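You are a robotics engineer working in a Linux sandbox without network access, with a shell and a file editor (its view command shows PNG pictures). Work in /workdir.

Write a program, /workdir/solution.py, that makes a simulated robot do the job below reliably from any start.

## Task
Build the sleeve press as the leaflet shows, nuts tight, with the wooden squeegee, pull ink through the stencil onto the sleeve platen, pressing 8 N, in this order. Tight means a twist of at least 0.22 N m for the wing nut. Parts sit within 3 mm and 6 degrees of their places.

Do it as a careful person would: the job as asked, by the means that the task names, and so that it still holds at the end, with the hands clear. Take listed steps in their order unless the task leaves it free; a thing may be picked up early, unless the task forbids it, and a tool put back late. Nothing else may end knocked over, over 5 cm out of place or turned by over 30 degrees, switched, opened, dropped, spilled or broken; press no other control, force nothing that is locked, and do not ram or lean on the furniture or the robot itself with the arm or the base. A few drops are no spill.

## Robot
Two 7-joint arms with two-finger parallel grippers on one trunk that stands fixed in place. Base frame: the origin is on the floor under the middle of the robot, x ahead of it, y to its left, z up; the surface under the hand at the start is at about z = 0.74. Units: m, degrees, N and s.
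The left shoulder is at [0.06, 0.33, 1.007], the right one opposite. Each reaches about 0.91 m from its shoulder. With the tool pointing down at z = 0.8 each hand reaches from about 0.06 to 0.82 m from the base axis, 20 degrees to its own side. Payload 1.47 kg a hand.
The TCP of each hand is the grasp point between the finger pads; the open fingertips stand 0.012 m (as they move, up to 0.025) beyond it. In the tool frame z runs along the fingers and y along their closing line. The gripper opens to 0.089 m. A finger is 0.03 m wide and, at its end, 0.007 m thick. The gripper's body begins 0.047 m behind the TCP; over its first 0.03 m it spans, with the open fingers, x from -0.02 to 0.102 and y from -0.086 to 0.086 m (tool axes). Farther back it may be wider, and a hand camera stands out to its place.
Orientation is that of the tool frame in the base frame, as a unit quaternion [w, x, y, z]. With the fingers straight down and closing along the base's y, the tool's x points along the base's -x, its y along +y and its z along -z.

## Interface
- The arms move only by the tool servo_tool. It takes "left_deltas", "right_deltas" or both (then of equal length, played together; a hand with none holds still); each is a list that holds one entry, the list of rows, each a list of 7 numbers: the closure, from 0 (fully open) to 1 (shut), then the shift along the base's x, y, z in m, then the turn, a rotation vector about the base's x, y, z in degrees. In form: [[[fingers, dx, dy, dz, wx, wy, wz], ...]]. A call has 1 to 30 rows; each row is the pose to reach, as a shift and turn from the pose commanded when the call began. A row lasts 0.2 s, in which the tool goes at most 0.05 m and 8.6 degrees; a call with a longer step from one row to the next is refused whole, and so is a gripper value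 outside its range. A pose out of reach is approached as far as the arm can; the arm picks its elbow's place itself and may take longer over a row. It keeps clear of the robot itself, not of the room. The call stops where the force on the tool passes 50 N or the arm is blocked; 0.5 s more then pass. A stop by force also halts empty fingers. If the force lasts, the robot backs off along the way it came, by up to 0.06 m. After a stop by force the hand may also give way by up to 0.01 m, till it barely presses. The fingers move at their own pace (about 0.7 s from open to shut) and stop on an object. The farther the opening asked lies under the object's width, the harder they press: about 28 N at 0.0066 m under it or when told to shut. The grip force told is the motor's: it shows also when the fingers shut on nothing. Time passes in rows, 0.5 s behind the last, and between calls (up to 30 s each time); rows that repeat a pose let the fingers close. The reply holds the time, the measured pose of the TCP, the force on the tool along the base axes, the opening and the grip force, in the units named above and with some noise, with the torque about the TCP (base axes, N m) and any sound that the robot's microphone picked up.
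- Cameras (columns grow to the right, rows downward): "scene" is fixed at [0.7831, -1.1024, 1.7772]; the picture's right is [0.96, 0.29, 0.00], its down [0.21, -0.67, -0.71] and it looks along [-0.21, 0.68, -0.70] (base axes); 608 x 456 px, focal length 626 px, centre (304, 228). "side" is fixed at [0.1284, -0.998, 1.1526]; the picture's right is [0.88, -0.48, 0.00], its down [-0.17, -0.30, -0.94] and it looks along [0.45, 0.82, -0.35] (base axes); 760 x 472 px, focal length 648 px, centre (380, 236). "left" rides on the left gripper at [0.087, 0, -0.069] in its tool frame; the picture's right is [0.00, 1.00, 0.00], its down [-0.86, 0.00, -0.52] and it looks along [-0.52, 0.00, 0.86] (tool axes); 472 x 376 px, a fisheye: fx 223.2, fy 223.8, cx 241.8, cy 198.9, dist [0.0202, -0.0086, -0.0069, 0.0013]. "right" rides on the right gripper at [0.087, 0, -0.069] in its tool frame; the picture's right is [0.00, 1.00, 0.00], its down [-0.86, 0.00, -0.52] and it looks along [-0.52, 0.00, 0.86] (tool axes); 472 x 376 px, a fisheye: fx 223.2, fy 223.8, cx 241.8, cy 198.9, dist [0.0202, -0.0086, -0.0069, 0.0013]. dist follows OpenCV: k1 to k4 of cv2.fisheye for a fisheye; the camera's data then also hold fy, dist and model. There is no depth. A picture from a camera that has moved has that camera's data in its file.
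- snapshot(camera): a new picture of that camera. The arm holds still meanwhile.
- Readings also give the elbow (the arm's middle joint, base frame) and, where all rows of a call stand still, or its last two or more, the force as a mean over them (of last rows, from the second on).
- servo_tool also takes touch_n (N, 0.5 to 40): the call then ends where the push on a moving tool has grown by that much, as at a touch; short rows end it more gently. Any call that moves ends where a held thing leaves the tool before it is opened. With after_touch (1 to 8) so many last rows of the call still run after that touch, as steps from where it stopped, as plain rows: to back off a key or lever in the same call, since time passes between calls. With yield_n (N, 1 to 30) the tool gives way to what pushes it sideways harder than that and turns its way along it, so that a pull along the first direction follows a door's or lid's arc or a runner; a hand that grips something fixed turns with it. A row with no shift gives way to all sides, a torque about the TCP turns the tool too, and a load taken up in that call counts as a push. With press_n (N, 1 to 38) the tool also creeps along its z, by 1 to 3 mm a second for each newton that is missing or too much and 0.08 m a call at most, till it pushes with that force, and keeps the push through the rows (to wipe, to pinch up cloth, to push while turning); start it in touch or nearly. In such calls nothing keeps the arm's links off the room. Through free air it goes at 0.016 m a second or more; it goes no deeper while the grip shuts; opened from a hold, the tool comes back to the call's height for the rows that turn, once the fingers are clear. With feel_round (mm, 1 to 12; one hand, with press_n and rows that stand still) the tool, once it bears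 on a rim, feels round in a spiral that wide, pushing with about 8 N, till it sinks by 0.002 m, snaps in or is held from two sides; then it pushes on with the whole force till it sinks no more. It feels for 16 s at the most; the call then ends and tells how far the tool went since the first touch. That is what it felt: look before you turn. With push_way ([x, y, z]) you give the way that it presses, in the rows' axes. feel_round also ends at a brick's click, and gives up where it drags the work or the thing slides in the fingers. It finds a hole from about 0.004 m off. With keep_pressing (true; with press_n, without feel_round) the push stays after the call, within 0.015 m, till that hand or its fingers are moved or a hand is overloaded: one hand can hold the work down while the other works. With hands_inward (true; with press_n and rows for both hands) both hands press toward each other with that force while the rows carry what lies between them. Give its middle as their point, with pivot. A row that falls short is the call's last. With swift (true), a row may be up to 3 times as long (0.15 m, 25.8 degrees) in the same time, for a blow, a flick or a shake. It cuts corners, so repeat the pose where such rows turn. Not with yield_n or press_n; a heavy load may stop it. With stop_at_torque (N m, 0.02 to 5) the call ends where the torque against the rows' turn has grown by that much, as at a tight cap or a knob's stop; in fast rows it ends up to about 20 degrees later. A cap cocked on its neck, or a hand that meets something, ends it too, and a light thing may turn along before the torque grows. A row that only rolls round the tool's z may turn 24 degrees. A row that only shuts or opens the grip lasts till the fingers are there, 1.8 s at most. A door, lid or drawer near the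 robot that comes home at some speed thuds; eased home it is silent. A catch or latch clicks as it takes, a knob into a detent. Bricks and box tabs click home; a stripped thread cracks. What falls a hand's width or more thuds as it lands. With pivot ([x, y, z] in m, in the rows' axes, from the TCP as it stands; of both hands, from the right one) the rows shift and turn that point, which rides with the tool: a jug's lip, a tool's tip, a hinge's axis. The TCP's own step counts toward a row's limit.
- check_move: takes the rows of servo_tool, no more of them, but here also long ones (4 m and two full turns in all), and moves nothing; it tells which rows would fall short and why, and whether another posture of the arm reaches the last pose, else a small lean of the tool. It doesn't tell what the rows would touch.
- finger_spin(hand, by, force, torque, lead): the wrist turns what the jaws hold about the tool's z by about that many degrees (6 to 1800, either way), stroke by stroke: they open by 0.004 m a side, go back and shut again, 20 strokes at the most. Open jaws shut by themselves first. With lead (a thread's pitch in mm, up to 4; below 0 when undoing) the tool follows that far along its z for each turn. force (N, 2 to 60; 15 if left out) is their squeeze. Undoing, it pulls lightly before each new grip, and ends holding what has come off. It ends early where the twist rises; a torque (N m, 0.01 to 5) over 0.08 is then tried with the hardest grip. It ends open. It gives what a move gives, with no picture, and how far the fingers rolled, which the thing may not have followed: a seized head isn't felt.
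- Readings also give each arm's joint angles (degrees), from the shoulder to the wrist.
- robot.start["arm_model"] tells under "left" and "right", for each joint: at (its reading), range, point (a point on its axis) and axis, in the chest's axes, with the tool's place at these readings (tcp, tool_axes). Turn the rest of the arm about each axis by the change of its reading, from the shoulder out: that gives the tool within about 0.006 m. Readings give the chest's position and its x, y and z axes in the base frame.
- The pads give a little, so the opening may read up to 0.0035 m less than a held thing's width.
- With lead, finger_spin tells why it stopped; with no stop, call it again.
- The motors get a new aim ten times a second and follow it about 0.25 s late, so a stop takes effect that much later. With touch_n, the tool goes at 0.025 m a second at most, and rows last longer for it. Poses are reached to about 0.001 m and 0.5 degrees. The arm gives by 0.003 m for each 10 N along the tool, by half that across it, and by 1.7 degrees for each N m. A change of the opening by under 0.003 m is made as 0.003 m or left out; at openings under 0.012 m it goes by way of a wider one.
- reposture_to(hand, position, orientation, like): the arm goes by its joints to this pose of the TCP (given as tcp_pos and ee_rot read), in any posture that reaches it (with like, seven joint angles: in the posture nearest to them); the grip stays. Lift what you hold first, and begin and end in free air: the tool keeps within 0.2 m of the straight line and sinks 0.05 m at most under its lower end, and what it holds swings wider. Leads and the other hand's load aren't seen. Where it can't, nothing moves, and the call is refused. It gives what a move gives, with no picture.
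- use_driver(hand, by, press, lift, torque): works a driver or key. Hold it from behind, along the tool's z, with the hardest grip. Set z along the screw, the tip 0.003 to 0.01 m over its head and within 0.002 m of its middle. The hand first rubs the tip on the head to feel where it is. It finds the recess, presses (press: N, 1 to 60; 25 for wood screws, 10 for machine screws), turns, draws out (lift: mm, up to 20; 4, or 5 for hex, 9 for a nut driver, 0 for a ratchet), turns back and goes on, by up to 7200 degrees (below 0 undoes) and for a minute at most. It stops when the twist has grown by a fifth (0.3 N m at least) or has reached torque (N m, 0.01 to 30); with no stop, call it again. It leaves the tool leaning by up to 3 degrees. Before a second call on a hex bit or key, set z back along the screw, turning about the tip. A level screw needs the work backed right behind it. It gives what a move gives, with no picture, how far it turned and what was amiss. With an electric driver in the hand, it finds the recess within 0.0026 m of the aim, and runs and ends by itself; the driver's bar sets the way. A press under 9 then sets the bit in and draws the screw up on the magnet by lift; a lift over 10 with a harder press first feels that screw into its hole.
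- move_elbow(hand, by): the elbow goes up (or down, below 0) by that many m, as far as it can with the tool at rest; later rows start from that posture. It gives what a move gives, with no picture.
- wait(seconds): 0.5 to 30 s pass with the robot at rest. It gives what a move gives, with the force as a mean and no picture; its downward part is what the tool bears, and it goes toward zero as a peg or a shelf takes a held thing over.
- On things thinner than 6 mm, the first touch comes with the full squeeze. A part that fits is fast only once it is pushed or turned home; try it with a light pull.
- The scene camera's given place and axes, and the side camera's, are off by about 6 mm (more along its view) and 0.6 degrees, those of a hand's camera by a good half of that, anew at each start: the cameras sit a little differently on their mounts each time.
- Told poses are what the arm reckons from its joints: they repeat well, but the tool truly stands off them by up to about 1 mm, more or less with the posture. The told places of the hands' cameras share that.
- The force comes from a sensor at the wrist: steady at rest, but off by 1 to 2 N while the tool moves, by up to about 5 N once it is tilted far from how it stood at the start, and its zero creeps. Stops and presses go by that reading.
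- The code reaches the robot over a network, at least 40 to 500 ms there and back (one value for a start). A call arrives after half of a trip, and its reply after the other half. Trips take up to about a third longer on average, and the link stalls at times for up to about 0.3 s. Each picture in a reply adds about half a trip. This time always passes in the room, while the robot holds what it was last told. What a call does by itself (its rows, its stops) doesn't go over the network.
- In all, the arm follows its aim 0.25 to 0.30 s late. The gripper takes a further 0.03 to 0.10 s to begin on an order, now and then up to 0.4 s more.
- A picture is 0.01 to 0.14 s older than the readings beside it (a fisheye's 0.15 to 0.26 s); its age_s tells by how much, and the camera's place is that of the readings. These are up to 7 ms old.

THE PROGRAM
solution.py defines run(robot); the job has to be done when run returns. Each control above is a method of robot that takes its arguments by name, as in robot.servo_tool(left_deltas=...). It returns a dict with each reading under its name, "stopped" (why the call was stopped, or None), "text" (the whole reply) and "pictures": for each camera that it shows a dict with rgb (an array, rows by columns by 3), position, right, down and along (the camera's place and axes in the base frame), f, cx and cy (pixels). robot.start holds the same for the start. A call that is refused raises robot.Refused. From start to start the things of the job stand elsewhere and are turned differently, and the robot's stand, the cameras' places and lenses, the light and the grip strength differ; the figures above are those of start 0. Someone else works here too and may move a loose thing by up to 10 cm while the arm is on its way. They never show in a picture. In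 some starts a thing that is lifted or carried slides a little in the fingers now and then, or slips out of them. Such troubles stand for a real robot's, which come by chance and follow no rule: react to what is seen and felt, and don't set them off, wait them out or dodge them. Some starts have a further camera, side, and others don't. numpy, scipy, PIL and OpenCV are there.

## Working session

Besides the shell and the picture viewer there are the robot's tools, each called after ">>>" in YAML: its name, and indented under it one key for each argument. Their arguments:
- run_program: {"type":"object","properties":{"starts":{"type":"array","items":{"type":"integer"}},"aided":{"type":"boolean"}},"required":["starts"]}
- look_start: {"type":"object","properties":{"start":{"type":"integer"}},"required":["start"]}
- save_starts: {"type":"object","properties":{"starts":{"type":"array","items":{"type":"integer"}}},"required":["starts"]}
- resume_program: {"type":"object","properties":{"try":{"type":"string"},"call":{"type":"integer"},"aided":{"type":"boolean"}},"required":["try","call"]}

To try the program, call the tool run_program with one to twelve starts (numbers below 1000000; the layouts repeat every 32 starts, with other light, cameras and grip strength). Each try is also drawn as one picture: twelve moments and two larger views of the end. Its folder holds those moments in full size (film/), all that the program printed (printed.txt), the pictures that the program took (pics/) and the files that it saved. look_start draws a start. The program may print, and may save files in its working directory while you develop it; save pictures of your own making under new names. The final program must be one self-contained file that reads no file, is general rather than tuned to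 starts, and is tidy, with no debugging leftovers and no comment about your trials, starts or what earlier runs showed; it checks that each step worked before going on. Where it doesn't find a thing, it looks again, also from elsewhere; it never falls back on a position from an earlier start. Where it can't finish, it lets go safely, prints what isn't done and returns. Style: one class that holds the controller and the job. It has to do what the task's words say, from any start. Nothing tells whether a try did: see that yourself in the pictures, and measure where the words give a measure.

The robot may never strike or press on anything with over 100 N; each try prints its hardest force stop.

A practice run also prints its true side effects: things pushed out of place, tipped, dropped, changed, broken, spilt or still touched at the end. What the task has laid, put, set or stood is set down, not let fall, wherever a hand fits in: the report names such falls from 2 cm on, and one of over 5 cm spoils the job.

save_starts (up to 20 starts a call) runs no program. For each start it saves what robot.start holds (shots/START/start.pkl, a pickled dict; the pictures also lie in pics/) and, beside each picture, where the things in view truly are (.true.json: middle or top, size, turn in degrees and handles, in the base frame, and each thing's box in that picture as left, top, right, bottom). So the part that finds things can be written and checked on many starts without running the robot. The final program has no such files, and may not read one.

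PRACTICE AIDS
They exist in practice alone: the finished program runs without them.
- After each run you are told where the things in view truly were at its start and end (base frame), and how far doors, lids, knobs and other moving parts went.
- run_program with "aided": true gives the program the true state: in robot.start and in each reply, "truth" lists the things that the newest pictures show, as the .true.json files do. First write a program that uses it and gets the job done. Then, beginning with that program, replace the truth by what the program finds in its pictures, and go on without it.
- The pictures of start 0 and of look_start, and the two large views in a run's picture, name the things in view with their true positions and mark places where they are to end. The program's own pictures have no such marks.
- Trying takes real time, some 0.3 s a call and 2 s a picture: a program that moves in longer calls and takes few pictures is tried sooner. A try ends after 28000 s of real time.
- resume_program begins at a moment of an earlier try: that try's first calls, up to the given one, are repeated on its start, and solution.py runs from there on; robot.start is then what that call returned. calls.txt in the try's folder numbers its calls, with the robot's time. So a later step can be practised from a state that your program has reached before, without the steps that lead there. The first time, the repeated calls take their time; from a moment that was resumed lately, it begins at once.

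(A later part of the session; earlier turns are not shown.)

```bash
cd /workdir; ls; wc -l dev/p*.py; cat dev/variant.py; cat dev/build.sh
```

```text
__pycache__
dev
pics
runs
shots
solution.py
start0
view
  110 dev/p1_geo.py
  155 dev/p2_model.py
  411 dev/p3_vis.py
  273 dev/p4_plan.py
  703 dev/p5_job.py
 1652 total
ATTEMPTS = 9; _CAP = 2400
_ink = inked_share
def inked_share(a, b):
    np.save('ink.npy', np.stack([a, b])); return _ink(a, b)
if _START % 32 in (1, 2):
    _find = PressBuilder.find
    def _f(self, name):
        q = self.reading('joint angles')
        if max(abs(q[0]), abs(q[2])) > 125 or name == 'riser':
            self.state[self.hand + '_joint angles'] = [170, *q[1:]]; self.attempt('untangle', self.untangle); _note('untangled', q, self.reading('joint angles'), self.state['stopped'])
        return _find(self, name)
    PressBuilder.find = _f
cd /workdir/dev; cat p1_geo.py p2_model.py p3_vis.py p4_plan.py p5_job.py > ../solution.py
[ "$1" = dbg ] && cat dbg.py >> ../solution.py
python -m py_compile ../solution.py && wc -l ../solution.py
```

```bash
cd /workdir; sed -n 1,520p dev/p5_job.py
```

```text
# ---------------------------------------------------------------- the job

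SIDE = {'left': 1, 'right': -1}
STIFFNESS, ATTEMPTS = 6.7, 16
USUAL_POSTURE = [-13, -35, -10, 129, -6, 85, 24]
PRINT_FORCE, SQUEEGEE_WEIGHT, STROKE_START, STROKE_END = 8, 0.7, 64, -74
TIGHT_TORQUE, NUT_SEAT = 0.4, 33
RACK, RACK_DEPTH = (40, 210, BOARD_LEVEL), 19
LOOSE, PLACED, FAST, FITTED = range(4)

# The leaflet's steps: the part, its places in the press frame, its turns there, how far over its place it meets the
# tip of its post and how far over it it may come to rest.
LEAFLET = [
    ('spacer', [(x, y, 0) for x, y in STUDS], range(0, 360, 30), 44, 2.5),
    ('rail', [(105, 0, 18)], (90, 270), 26, 3),
    ('washer', [(x, y, 30) for x, y in STUDS], range(0, 360, 30), 14, 7),
    ('nut', [(x, y, 40) for x, y in STUDS], range(0, 360, 30), 4, 1.5),
    ('fork', [(105, 0, 30)], (90, 270), 9, 6.5),
    ('riser', [(-5, 0, 0)], (0, 180), 26, 2.5),
    ('platen', [(-5, 0, 17)], (0, 180), 9, 2.5),
    ('pad', [(x, y, 0) for x, y in PEGS], range(0, 360, 30), 12, 9),
    ('screen', [(-5, 0, 30)], (0,), 13, 4.5),
]
# How many of each part there are, in the order in which they are easiest to make out.
STOCK = dict(screen=1, rail=1, platen=1, squeegee=1, riser=1, pad=2, fork=1, spacer=2, washer=2, nut=2)
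# How the fingers come down on a part to fasten it: (their opening, the height of their tips, turns of the hand).
FASTENINGS = {'nut': (47, 13.5, (0, 180)), 'fork': (31, 23, (90, 270)), 'pad': (12, 30, range(0, 360, 30))}


class PressBuilder:
    """Controls the robot and does the job. A step that doesn't work out raises RuntimeError and is tried afresh."""

    def __init__(self, robot):
        self.robot = robot
        self.state = dict(robot.start)
        chest = frame(np.array(self.state['chest position']) * 1000, np.transpose(self.state['chest axes']))
        self.shoulder = {hand: apply(chest, np.array(self.state['arm_model'][hand]['point'][0]) * 1000)
                         for hand in SIDE}
        self.opening = dict.fromkeys(SIDE, OPEN)
        self.mount = dict.fromkeys(SIDE, np.eye(4))
        self.hand = 'right'
        self.base = frame((520, 0, 770))
        self.stand = frame((500, 0, TABLE_LEVEL))
        self.parts = []
        self.latest = self.load = self.blank = None
        self.setbacks = 0
        self.random = np.random.default_rng(0)

    def whim(self):
        """A random amount that grows with the setbacks, so that a step isn't tried the same way each time."""
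        return min(self.setbacks, 3) * self.random.random()

    # ------------------------------------------------------------ readings of the working hand

    def reading(self, name):
        return np.array(self.state[f'{self.hand}_{name}'], float)

    def tool(self):
        turn = Rotation.from_quat(np.roll(self.reading('ee_rot'), -1))
        return frame(self.reading('tcp_pos') * 1000, turn.as_matrix())

    def roll(self):
        """How far the wrist is rolled from the middle of its range, counted like a twist."""
        return SIDE[self.hand] * self.reading('joint angles')[6]

    def holds(self, width):
        return max(width - 5, 1.2) < self.reading('width') * 1000 < width + 2.5

    def heard_click(self):
        return 'snap' in self.state['text'] or 'click' in self.state['text']

    # ------------------------------------------------------------ motion

    def rows(self, poses):
        start = self.tool()
        return [[1 - self.opening[self.hand] / OPEN, *(pose[:3, 3] - start[:3, 3]) / 1000,
                 *rotvec(pose[:3, :3] @ start[:3, :3].T)] for pose in poses]

    def follow(self, poses, shift=45, turn=8.2, **options):
        """Moves through the poses. Returns True if a stop that the options ask for cut it short."""
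        poses = [unstretched(self.shoulder[self.hand], pose) for pose in poses]
        for _ in range(12):
            poses = spaced([self.tool(), *poses], shift, turn)
            self.state.update(self.robot.servo_tool(**{f'{self.hand}_deltas': [self.rows(poses[:30])]}, **options))
            stopped = self.state['stopped']
            if self.load and self.load.part.name in FASTENINGS and self.heard_click():
                self.load.part.stage = FAST
            if stopped and 'left the tool' in stopped and not self.load:
                away = [norm((inv(self.tool()) @ pose - np.eye(4)) * [50, 50, 50, 1]) for pose in poses[:30]]
                poses = poses[np.argmin(away):]
            elif stopped and 'asked' not in stopped:
                raise RuntimeError(stopped)
            elif stopped or len(poses) <= 30:
                return bool(stopped)
            else:
                poses = poses[30:]
        raise RuntimeError('the arm makes no headway')

    def step(self, by, **options):
        return self.follow([shifted(self.tool(), by)], **options)

    def spin(self, start, by, pace, **options):
        """Rolls the tool from a pose about that pose's own axis; positive is anticlockwise from above."""
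        return self.follow([start @ frame(turn=-UP * by * k / 3) for k in (1, 2, 3)], turn=pace, **options)

    def grip(self, opening):
        self.opening[self.hand] = max(opening, 0)
        self.follow([self.tool()] * 2)

    def bulk(self, tool):
        """Points of the hand and its load at a tool pose, in the press frame."""
        points = gripper_points(20, 20) + ((self.load.points,) if self.load else ())
        return apply(inv(self.base) @ tool, np.vstack(points))

    def hover(self, tool):
        """The pose lifted to where the hand and its load pass over all parts."""
        return shifted(tool, UP * max(0, SAFE_LEVEL - self.bulk(tool)[:, 2].min()))

    def meets_stand(self, tool):
        points = self.bulk(tool)
        return np.any(points[:, 2] < stand_level(self.stand, points, 20))

    def drawn_back(self, tool, by):
        """The pose moved toward the robot; along the load if that points away from the robot."""
        way = unit(tool[:3, 0] * [1, 1, 0]) if self.load else self.base[:3, 0]
        share = way @ self.base[:3, 0]
        return shifted(tool, -by * (way * np.sign(share) if abs(share) > 0.6 else self.base[:3, 0]))

    def rise(self):
        start = self.tool()
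        height = self.hover(start)[2, 3] - start[2, 3]
        if height > 3:
            self.follow([shifted(start, UP * min(h, height)) for h in (3, 8, 16, 30, height)])

    def travel(self, target, settle=0):
        """Goes up and across to above a pose, round the leaflet's stand."""
        self.rise()
        start, end = self.tool(), self.hover(target)
        for back in range(0, 300, 30):
            first, last = self.drawn_back(start, back), self.drawn_back(end, back * self.meets_stand(end))
            path = [self.hover(pose) for pose in route(self.shoulder[self.hand], first, self.roll(), last)]
            if not any(self.meets_stand(pose) for pose in path):
                break
        self.follow([first] * (2 if back else 0) + path + [end] * (settle + bool(back)))

    def descend(self, target, gentle=6, touch=3):
        """Goes straight down to a pose, slowly at last, unless it touches something. Returns the height left."""
        def left():
            return self.tool()[2, 3] - target[2, 3]

        for level, shift, force in ((gentle, 45, touch + 2), (0, 1.01, touch)):
            if left() > level + 0.2 and self.follow([shifted(target, UP * level)], shift, touch_n=force):
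                if left() > level + 3:
                    break
        return left()

    def go_over(self, target):
        """Comes to rest exactly above a pose."""
        self.travel(target)
        above = unstretched(self.shoulder[self.hand], self.hover(target))
        if norm(self.tool()[:3, 3] - above[:3, 3]) > 6 or norm(rotvec(self.tool()[:3, :3] @ above[:3, :3].T)) > 3:
            raise RuntimeError('the hand does not get there')

    def reaches(self, *targets):
        """Asks the robot whether the hand gets down to each of the poses in turn."""
        poses, roll, start = [], self.roll(), self.tool()
        for target in targets:
            path = route(self.shoulder[self.hand], start, roll, target)
            path = [self.hover(pose) for pose in path[::-6][::-1]] + [target, self.hover(target)]
            poses += [unstretched(self.shoulder[self.hand], pose) for pose in path]
            start, roll = target, winding(self.shoulder[self.hand], target)
        try:
            return 'short' not in self.robot.check_move(**{f'{self.hand}_deltas': [self.rows(poses[:30])]})['text']
        except self.robot.Refused:
            return False

    def parked(self):
        side = SIDE[self.hand]
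        return frame(self.shoulder[self.hand] + [270, side * 140, 75], tool_turn(side * 45))

    def park(self):
        self.travel(self.parked())

    def untangle(self):
        """Brings an arm that has wound round at the shoulder, or locked its elbow, back to its usual posture."""
        joints = self.reading('joint angles')
        if max(abs(joints[0]), abs(joints[2])) > 150 or joints[3] < 25:
            self.park()
            pose = self.parked()
            turn = np.roll(Rotation.from_matrix(pose[:3, :3]).as_quat(), 1)
            self.state.update(self.robot.reposture_to(hand=self.hand, position=(pose[:3, 3] / 1000).tolist(),
                                                      orientation=turn.tolist(), like=USUAL_POSTURE))

    def use(self, hand):
        if hand != self.hand:
            self.park()
            self.hand = hand

    # ------------------------------------------------------------ looking

    def look(self):
        """A view from the working hand, without its own fingers and their load."""
        reply = self.robot.snapshot(camera=self.hand)
        self.state.update(reply)
        view, tool = make_view(reply['pictures'][self.hand], self.mount[self.hand]), self.tool()
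        fingers, rest = gripper_boxes(*[self.reading('width') * 1000] * 2)
        own = [lattice(ranges, 12) for ranges in fingers + rest[:5]] + ([self.load.points] if self.load else [])
        for points in own:
            paint(view.usable, project(view, apply(tool, points)), 0, 4)
        return view

    def look_from(self, tool):
        options = [self.drawn_back(self.hover(tool), back) for back in range(0, 300, 15)]
        self.travel(next((pose for pose in options if not self.meets_stand(pose)), options[-1]), settle=2)
        return self.look()

    def look_down(self, camera, azimuth):
        """A view with the camera at a place, or as near to it as the arm gets."""
        turn = tool_turn(azimuth)
        return self.look_from(frame(within_reach(self.shoulder[self.hand], camera - turn @ CAMERA), turn))

    def sight(self, tool):
        """Two views from either side of the way down to a pose."""
        above = self.hover(tool)
        return [self.look_from(shifted(above, tool[:3, 1] * [1, 1, 0] * side)) for side in (35, -35)]

    def things(self, without=None):
        return [(SHAPES[part.name], part.pose) for part in self.parts if part is not without and part.pose is not None]

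    def sight_base(self, views, reaches=(5, 4, 3, 2), guess=None):
        """Updates the base's pose, which a push may have changed."""
        others = self.things(self.load and self.load.part)
        base, support = max((refine(BASE, start, views, (3, 3, 0.01, 0.01, 0.01, 1), reaches, others)
                             for start in (self.base, guess) if start is not None), key=lambda fit: fit[1])
        if support > 0.3:
            for part in self.parts:
                if part.stage > LOOSE:
                    part.pose = base @ inv(self.base) @ part.pose
            self.base = base

    def side_views(self, offset):
        side = SIDE[self.hand]
        return [self.look_down(apply(self.base, [offset, side * y, 230]), side * 90) for y in (480, 330, 180)]

    def touch_base(self):
        """Feels the height of the base's top."""
        self.opening[self.hand] = 0
        for place in ((-20, 75), (20, 60), (-60, 90)):
            spot = apply(self.base, [place[0], SIDE[self.hand] * place[1], fingertip(0) - 8])
            target = frame(spot, tool_turn(bearing(spot - self.shoulder[self.hand])))
            self.go_over(target)
            if 1 < self.descend(target, 15, 2) < 15:
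                level = self.tool()[2, 3] - fingertip(0)
                self.rise()
                self.opening[self.hand] = OPEN
                return level
        raise RuntimeError('the base is not where it seemed to be')

    def get_bearings(self):
        """Finds the press, calibrates both hand cameras on it and finds the parts."""
        views = []
        for self.hand, side in SIDE.items():
            inward = -30 * side * (1 + self.whim())
            views.append(self.look_down(self.shoulder[self.hand] + [410, inward, 95], 90 * side))
            self.park()
        self.base, views = find_base(views, self.base[2, 3]), []
        self.stand = frame((290, 0, TABLE_LEVEL))
        for hand in ('right', 'left'):
            self.use(hand)
            own = self.side_views(-20 * self.whim())
            middle = within_reach(self.shoulder[hand], apply(self.base, [0, 0, 130]), 610)
            self.travel(frame(middle, self.tool()[:3, :3]))
            for roll in SIDE[hand] * np.array([135, 45, -45, -135]):
                self.spin(self.tool(), roll - self.roll(), 23)
                self.follow([self.tool()] * 2)
                own.append(self.look())
            mount, self.base, _ = calibrate(own, find_base(own[3:], self.base[2, 3]), np.eye(4), 3,
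                                            (14, 12, 10, 8, 5, 4, 3, 2))
            self.base[2, 3] = self.touch_base()
            self.mount[hand], self.base, support = calibrate(own, self.base, mount, 0.01, (4, 3, 2, 2))
            if support < 0.4:
                raise RuntimeError('the press is not made out')
            views += own
        self.stand = find_stand(views, self.base)
        self.parts = [SimpleNamespace(name=name, pose=None, stage=LOOSE, sure=False)
                      for name, count in STOCK.items() for _ in range(count)]
        self.take_stock(views)

    def take_stock(self, views):
        """Finds all loose parts in views of the whole work place."""
        loose = [part for part in self.parts if part.stage == LOOSE]
        for part in loose:
            part.pose = None
        for name in STOCK:
            sought = [part for part in loose if part.name == name]
            fits = locate(name, views, self.base, self.things()) if sought else []
            for part, fit in zip(sought, (fit for fit in fits if fit.agreement > 0.55 and fit.merit > 1)):
                part.pose, part.sure = fit.pose, fit.merit > 1.2 and tilt_of(fit.pose) < 1 and len(RESTS[name]) == 1

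    def survey(self):
        """Looks over the whole work place again, from other places than before."""
        views, offset = [], self.random.uniform(-90, 40)
        for hand in sorted(SIDE, key=lambda hand: hand != self.hand):
            self.use(hand)
            self.opening[hand] = OPEN
            views += self.side_views(offset) + [self.look_down(apply(self.base, [offset, 0, 230]), SIDE[hand] * -45)]
        self.sight_base(views, (8, 6, 4, 3, 2), find_base(views, self.base[2, 3]))
        self.take_stock(views)
        self.latest = None

    def inspect(self, part):
        """Takes a close look for a part round the place where it was last known."""
        shape = SHAPES[part.name]
        centre = apply(part.pose, shape.centre)
        self.use(min(SIDE, key=lambda hand: norm(centre - self.shoulder[hand]) - 40 * (hand == self.hand)))
        self.opening[self.hand] = OPEN
        azimuth = bearing(centre - self.shoulder[self.hand]) + self.random.uniform(-20, 20)
        over = np.append(centre[:2], self.base[2, 3] + 150 + 0.6 * shape.radius)
        views = [self.look_down(over + rot([0, 0, azimuth]) @ [x, y, 0], azimuth)
                 for x, y in ((0, 60), (65 + 0.3 * shape.radius, 0), (0, -60))]
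        fits = [(fit.merit - norm(fit.centre - centre) / 500, fit.pose)
                for fit in locate(part.name, views, self.base, self.things(part), centre, 130) if fit.merit > 1]
        if part.stage == PLACED:
            pose, support = refine(shape, part.pose, views, (3, 3, 5, 8, 8, 15), (6, 4, 3, 2, 2, 1.5),
                                   [(BASE, self.base), *self.things(part)])
            fits += [(0.8 + support, pose)] * bool(support > 0.35)
        if not fits:
            part.pose, part.stage = None, LOOSE
            raise RuntimeError('it is not where it was')
        _, part.pose = max(fits, key=lambda fit: fit[0])
        part.sure = norm(apply(part.pose, shape.centre) - centre) < 45

    def find(self, name):
        """A part of this name that is still to be fitted, with its pose freshly known."""
        def known():
            return [part for part in self.parts if part.name == name and part.stage < FAST and part.pose is not None]

        def effort(part):
            way = norm(part.pose[:3, 3] - self.tool()[:3, 3]) + 1000 * (tilt_of(part.pose) > 35) + 600 * self.whim()
            return part.stage == LOOSE, part is not self.latest, way

        if not known():
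            self.survey()
        if not known():
            raise RuntimeError('it is not to be seen')
        self.latest = min(known(), key=effort)
        for _ in range(2):
            if not self.latest.sure:
                self.inspect(self.latest)
        return self.latest

    # ------------------------------------------------------------ handling

    def plan(self, part, goals):
        """The best way within reach to bring a part to a goal or, failing that, to a better place to start from."""
        ground = height_maps(self.base, self.stand, self.things(part))
        options = list(grasps(part.name, part.pose, ground))
        fitter = min(SIDE, key=lambda hand: min(norm(goal[:3, 3] - self.shoulder[hand]) for goal in goals))
        spots = [spot for spot in free_spots(part.name, ground) if norm((spot - part.pose[:3, 3])[:2]) > 25
                 and 260 < norm((spot - self.shoulder[fitter])[:2]) < 660]
        spots.sort(key=lambda spot: 2 * norm(spot - part.pose[:3, 3]) + norm(spot - goals[0][:3, 3]) + 60 * self.whim())
        plans = []
        for hand, shoulder in self.shoulder.items():
            own = [SimpleNamespace(**{**vars(grasp), 'hand': hand, 'cost': grasp.cost + self.whim()
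                                      + strain(shoulder, grasp.tool, self.base) + 0.3 * (hand != self.hand)})
                   for grasp in options]
            own = sorted((grasp for grasp in own if grasp.cost < np.inf), key=lambda grasp: grasp.cost)
            if tilt_of(part.pose) < 35:
                plans += sorted(fittings(shoulder, part.name, own[:150], goals, ground), key=lambda plan: plan.cost)[:8]
            plans += islice(stagings(shoulder, part.name, own, spots, ground), 8)
        for plan in sorted(plans, key=lambda plan: plan.cost + 8 * (plan.goal is None)):
            self.use(plan.grasp.hand)
            if self.reaches(plan.grasp.tool, plan.place):
                return plan
        self.nudge(part, ground)
        raise RuntimeError('it had to be pushed free first')

    def nudge(self, part, ground):
        """Pushes a part that the fingers can't get round to where they can."""
        part.sure = False
        self.use(min(SIDE, key=lambda hand: norm(part.pose[:3, 3] - self.shoulder[hand])))
        strokes = sorted(nudges(part.name, part.pose, ground), key=lambda stroke: stroke.cost + 0.1 * self.whim()
                         + 0.1 * strain(self.shoulder[self.hand], stroke.start, self.base))
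        for stroke in strokes[:8]:
            if self.reaches(stroke.start):
                self.opening[self.hand] = 0
                self.go_over(stroke.start)
                if self.descend(stroke.start) < 1:
                    self.step(stroke.way, shift=4, touch_n=8)
                return

    def pick(self, part, grasp):
        shape = SHAPES[part.name]
        part.sure = False
        self.opening[self.hand] = OPEN
        views, others = self.sight(grasp.tool), [(BASE, self.base), *self.things(part)]
        pose, support = refine(shape, part.pose, views, (2, 2, 1.5, 0.1, 0.1, 4), others=others)
        change = apply(pose, shape.centre) - apply(part.pose, shape.centre)
        if support < 0.3 or norm(change) > 3.5:
            raise RuntimeError('it is not where it was')
        part.pose = shifted(pose, -UP * change[2])
        target = part.pose @ grasp.in_part
        self.opening[self.hand] = opening_for(grasp.width)
        self.go_over(target)
        left = self.descend(shifted(target, UP * -3), 9) - 3 if grasp.grounded else self.descend(target)
        if left > 1.5:
            raise RuntimeError('something is in the way of the fingers')
        if grasp.grounded:
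            self.step(UP * (0.1 + max(0, fingertip(grasp.width) - fingertip(self.opening[self.hand]))))
        self.grip(grasp.width - 10)
        if not self.holds(grasp.width):
            raise RuntimeError('the grip missed')
        aside = unit(target[:3, 0] * [1, 1, 0])
        grasp.in_part = inv(part.pose) @ shifted(target, aside * (aside @ (self.tool() - target)[:3, 3]))
        self.load = SimpleNamespace(part=part, grasp=grasp, origin=self.tool(),
                                    points=apply(inv(grasp.in_part), shape.points))
        if part.stage == PLACED and part.name in FASTENINGS and self.step(UP * 6, shift=1, touch_n=4):
            part.stage = FAST
            raise RuntimeError('it is fast already')
        part.stage = LOOSE
        self.rise()
        if not self.holds(grasp.width):
            raise RuntimeError('it slipped out of the fingers')

    def release(self):
        part, grasp = self.load.part, self.load.grasp
        part.pose, self.load = self.tool() @ inv(grasp.in_part), None
        self.grip(opening_for(grasp.width))

    def set_down(self, place):
        self.go_over(place)
        if self.descend(shifted(place, UP * -5), 10) > 11:
            raise RuntimeError('something is in the way')
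        self.release()
        self.rise()

    def fetch(self, name, goals):
        """Picks up a part and carries it to above one of the goals, which are poses in the press frame.

        A part that lies on its side or can't be taken straight there is first set down elsewhere. Returns the
        tool pose that puts the part at its goal.
        """
        hides_base = name == 'screen'
        for _ in range(5):
            part = self.find(name)
            plan = self.plan(part, [self.base @ goal for goal in goals])
            if plan.goal is None:
                self.pick(part, plan.grasp)
                self.set_down(plan.place)
                continue
            goal = inv(self.base) @ plan.goal
            if hides_base:
                self.sight_base(self.sight(plan.place))
            self.pick(part, plan.grasp)
            if not hides_base:
                self.sight_base(self.sight(plan.place))
            return self.base @ goal @ plan.grasp.in_part
        raise RuntimeError('it does not come to stand where it can be taken')

    def put_back(self):
        if self.load and self.load.part.stage == LOOSE and self.holds(self.load.grasp.width):
            self.travel(self.load.origin)
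            self.descend(shifted(self.load.origin, UP * -3), 9)

    def let_go(self):
        if self.load:
            self.release()
        elif self.reading('grip_force') > 5 and self.reading('width') > 0.0012:
            self.grip(min(self.reading('width') * 1000 + 10, OPEN))

    def attempt(self, name, action, *arguments):
        """Tells whether an action goes through without a setback."""
        try:
            action(*arguments)
            return True
        except (RuntimeError, self.robot.Refused) as setback:
            print(f'{name}: {setback}')
            return False

    def persist(self, name, action, *arguments):
        """Tells whether a step gets done. After a setback the hand gets clear and the step starts afresh."""
        for self.setbacks in range(ATTEMPTS):
            if self.setbacks % 4 == 3 and self.parts:
                self.attempt('looking round', self.survey)
            if self.attempt(name, action, *arguments):
                return True
            for move in (self.put_back, self.let_go, self.rise, self.untangle):
                self.attempt('getting clear', move)
        return False

    # ------------------------------------------------------------ the steps

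    def sink(self, level, free):
        """Goes slowly on down to a height while it makes headway, giving way to what pushes the hand sideways."""
        for _ in range(6):
            start = self.tool()[2, 3]
            push = (self.reading('contact_force') - free) * [1, 1, 0]
            if norm(push) > 1.5:
                self.step(push / STIFFNESS)
            if not self.step(UP * (level - self.tool()[2, 3]), shift=1.2, touch_n=4) or start - self.tool()[2, 3] < 0.4:
                break
        return self.tool()[2, 3]

    def feel_round(self, middle, radius, depth):
        """Bears lightly on what holds the part up while the hand spirals outward, until it drops where it fits."""
        level = self.tool()[2, 3]
        sway = min(3, 50 * radius / SHAPES[self.load.part.name].radius)
        centre, phase = (middle @ inv(self.load.grasp.in_part))[:3, 3], self.random.uniform(0, 360)
        shares = np.sqrt(np.linspace(0, 1, max(24, int(5 * radius ** 2))))
        spiral = [shifted(turned_about(middle, centre, UP * sway * share * np.sin(0.9 * k)),
                          rot(UP * (phase + 360 * share * max(2, radius / 0.7))) @ [radius * share, 0, 0])
                  for k, share in enumerate(shares)]
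        self.step(UP * -depth)
        while spiral and self.tool()[2, 3] > level - 0.9:
            piece, spiral = [shifted(pose, UP * (self.tool() - pose)[2, 3]) for pose in spiral[:12]], spiral[12:]
            if self.follow(piece, shift=1.6, touch_n=8):
                break
```

```bash
cd /workdir; sed -n 520,703p dev/p5_job.py
```

```text
    def insert(self, place, entry, rest):
        """Lowers the held part over its posts to its seat, feeling for the way wherever it catches."""
        clear = entry + 5 + 0.05 * SHAPES[self.load.part.name].radius
        self.go_over(place)
        if self.descend(shifted(place, UP * (clear + 1)), 0) > 2:
            raise RuntimeError('something is in the way')
        self.follow([shifted(place, UP * clear)])
        free, caught, tries = self.reading('contact_force'), self.hover(place), 0
        while (gap := self.sink(place[2, 3] - 2.5, free) - place[2, 3]) > rest and self.load.part.stage < FAST:
            if self.tool()[2, 3] < caught[2, 3] - 2.5:
                caught, tries = self.tool(), 0
            if tries == 4:
                raise RuntimeError('it does not go down')
            self.feel_round(caught, (1.3 + 0.4 * tries) * (1.6 if gap > entry - 2.5 else 1), 1.8 + 0.4 * tries)
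            tries += 1
        if not self.holds(self.load.grasp.width):
            raise RuntimeError('it slipped out of the fingers')

    def come_over(self, part):
        """Brings the better placed hand over a part to fasten it, leaning no more than its reach calls for.

        Returns the tool pose with the fingers down on the part.
        """
        def pose(turn, lean):
            axes = rot(self.base[:3, 1] * -lean) @ tool_turn(bearing(part.pose[:3, 0]) + turn)
            return frame(part.pose[:3, 3] + UP * (height + 4) - axes[:, 2] * (fingertip(opening) - 4), axes)

        def effort(way):
            hand, turn, lean = way
            return strain(self.shoulder[hand], pose(turn, lean), self.base) + lean / 1.5 + 3 * (hand != self.hand)

        opening, height, turns = FASTENINGS[part.name]
        self.rise()
        hand, *way = min(product(SIDE, turns, range(0, 16, 2)), key=effort)
        if hand != self.hand:
            self.use(hand)
            self.opening[hand] = OPEN
            self.sight_base(self.sight(pose(*way)))
        self.opening[hand] = opening
        self.go_over(pose(*way))
        return pose(*way)

    def click(self, part):
        """Presses a part home from above until it clicks."""
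        target = self.come_over(part)
        free = self.reading('contact_force')
        self.descend(shifted(target, UP * -2), 14)
        for _ in range(30):
            push = self.reading('contact_force') - free
            if self.heard_click() or push[2] > 41 or self.tool()[2, 3] < target[2, 3] - 8:
                break
            self.step([*push[:2] / STIFFNESS, -1.5 if push[2] < 35 else -0.8])
        if not self.heard_click():
            raise RuntimeError('it does not click home')
        part.stage = FAST

    def tighten(self, free):
        """Turns a seated nut on in small steps. Tells whether the twist gets high enough."""
        for _ in range(20):
            torque = self.reading('moment')[2] - free
            if torque > TIGHT_TORQUE:
                print(f'wing nut tightened with {torque:.2f} N m')
                return True
            if self.roll() < -150:
                break
            self.spin(self.tool(), -np.clip((TIGHT_TORQUE - torque) * 28, 1.8, 8), 5)
        return False

    def screw_down(self, part):
        """Runs a wing nut down its stud, half a turn at a time between the open fingers, and tightens it."""
        def centred():
            tool = self.tool()
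            return frame([*home[:2, 3], tool[2, 3]], swing(tool[:3, 2], home[:3, 2]) @ tool[:3, :3])

        home, gaps = self.come_over(part), []
        seat, last = self.base[2, 3] + NUT_SEAT, twist_of(home[:3, :3]) - self.roll() - 95
        self.descend(home)
        while len(gaps) < 6 or gaps[-6] - 1 > gaps[-1] > -4:
            part.stage = FAST if len(gaps) > 3 else part.stage
            self.grip(9)
            self.descend(shifted(centred(), UP * -5), 5)
            gaps.append(apply(self.tool(), UP * fingertip(9))[2] - 10 - seat)
            free = self.reading('moment')[2]
            ahead = wrap(last - twist_of(self.tool()[:3, :3]) + 90) - 90
            self.step(UP * 1.5)
            stopped = ahead < 0 and self.spin(centred(), ahead, 20 if gaps[-1] > 2.5 else 11, stop_at_torque=0.15)
            tight = stopped and gaps[-1] < 3 and self.tighten(free)
            part.pose = frame([*part.pose[:2, 3], seat + max(gaps[-1], 0)], UP * (twist_of(self.tool()[:3, :3]) + 11))
            self.grip(47)
            if tight:
                return
            self.spin(centred(), 191 if self.roll() < -45 else 11, 23)
        part.stage = PLACED
        raise RuntimeError('the nut does not run down')

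    def confirm(self, part):
        """Looks whether a part sits where it was put; once more, and from elsewhere, if it doesn't seem to."""
        shape = SHAPES[part.name]
        self.rise()
        self.opening[self.hand] = OPEN
        views = self.sight(self.tool())
        self.sight_base(views)
        goal = part.pose
        pose, support = refine(shape, goal, views, (2, 2, 3, 3, 3, 3), others=[(BASE, self.base), *self.things(part)])
        if support < 0.33 or not coincide(shape, pose, goal):
            self.inspect(part)
            if not coincide(shape, part.pose, goal):
                raise RuntimeError('it does not sit in its place')
            part.pose = goal

    def place(self, name, goals, entry, rest):
        """Puts a part down at one of the goals and returns it."""
        place = self.fetch(name, goals)
        part, goal = self.load.part, place @ inv(self.load.grasp.in_part)
        self.insert(place, entry, rest)
        part.stage = max(part.stage, PLACED)
        self.release()
        part.pose = shifted(goal, (part.pose - goal)[:3, 3] * [1, 1, 0] * (name in FASTENINGS))
        return part

    def fit(self, name, places, turns, entry, rest):
        """Fits one more part of this name."""
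        own = [part for part in self.parts if part.name == name]
        taken = [apply(inv(self.base), part.pose[:3, 3]) for part in own if part.stage == FITTED]
        goals = [frame(place, UP * turn) for place in places for turn in turns
                 if all(norm(spot - place) > 30 for spot in taken)]
        part = next((part for part in own if part.stage == FAST), None) or self.place(name, goals, entry, rest)
        if name == 'nut':
            self.screw_down(part)
        elif name not in FASTENINGS:
            self.confirm(part)
        elif part.stage < FAST:
            self.click(part)
        part.stage = FITTED
        self.rise()

    def look_at_stencil(self):
        self.rise()
        self.follow([self.tool()] * 3)
        return stencil_patch(self.look(), next(part.pose for part in self.parts if part.name == 'screen'))

    def pull(self):
        """Pulls the squeegee over the whole stencil and looks whether the ink has gone through."""
        place = self.fetch('squeegee', [frame((STROKE_START, 0, 30), UP * turn) for turn in (90, 270)])
        self.go_over(place)
        self.blank = self.look_at_stencil() if self.blank is None else self.blank
        self.follow([self.tool()] * 6)
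        free = self.reading('contact_force')[2]
        self.descend(shifted(place, UP * -4), 9)
        press = dict(press_n=PRINT_FORCE + SQUEEGEE_WEIGHT + free, push_way=[0, 0, -1], keep_pressing=True)
        self.follow([self.tool()] * 15, **press)
        if abs((self.tool() - place)[2, 3]) > 4.5:
            raise RuntimeError('the blade does not meet the stencil')
        self.step(self.base[:3, 0] * (STROKE_END - STROKE_START), shift=4.7, **press)
        force = self.reading('contact_force')[2] - free
        share = inked_share(self.blank, self.look_at_stencil())
        print(f'stroke pulled with {force:.1f} N; {share:.0%} of the print shows')
        if share < 0.8:
            raise RuntimeError('the print is not whole')

    def put_away(self):
        """Stands the squeegee back where it was taken from or, if it has left the hand, in its rack."""
        if self.load:
            part, goal = self.load.part, self.load.origin @ inv(self.load.grasp.in_part)
            self.insert(self.load.origin, RACK_DEPTH, 4)
            self.release()
            part.pose = goal
        else:
            part = self.place('squeegee', [frame(RACK, UP * turn) for turn in (90, 270)], RACK_DEPTH, 4)
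        self.confirm(part)

    def work(self):
        steps = [('finding the press', self.get_bearings)]
        steps += [(f'fitting a {step[0]}', self.fit, *step) for step in LEAFLET for _ in step[1]]
        steps += [('printing', self.pull), ('putting the squeegee back', self.put_away)]
        while steps and self.persist(*steps[0]):
            steps.pop(0)
        self.attempt('getting clear', self.park)
        print(f'Not done: {", ".join(step[0] for step in steps)}.' if steps else 'Done.')


def run(robot):
    PressBuilder(robot).work()
```

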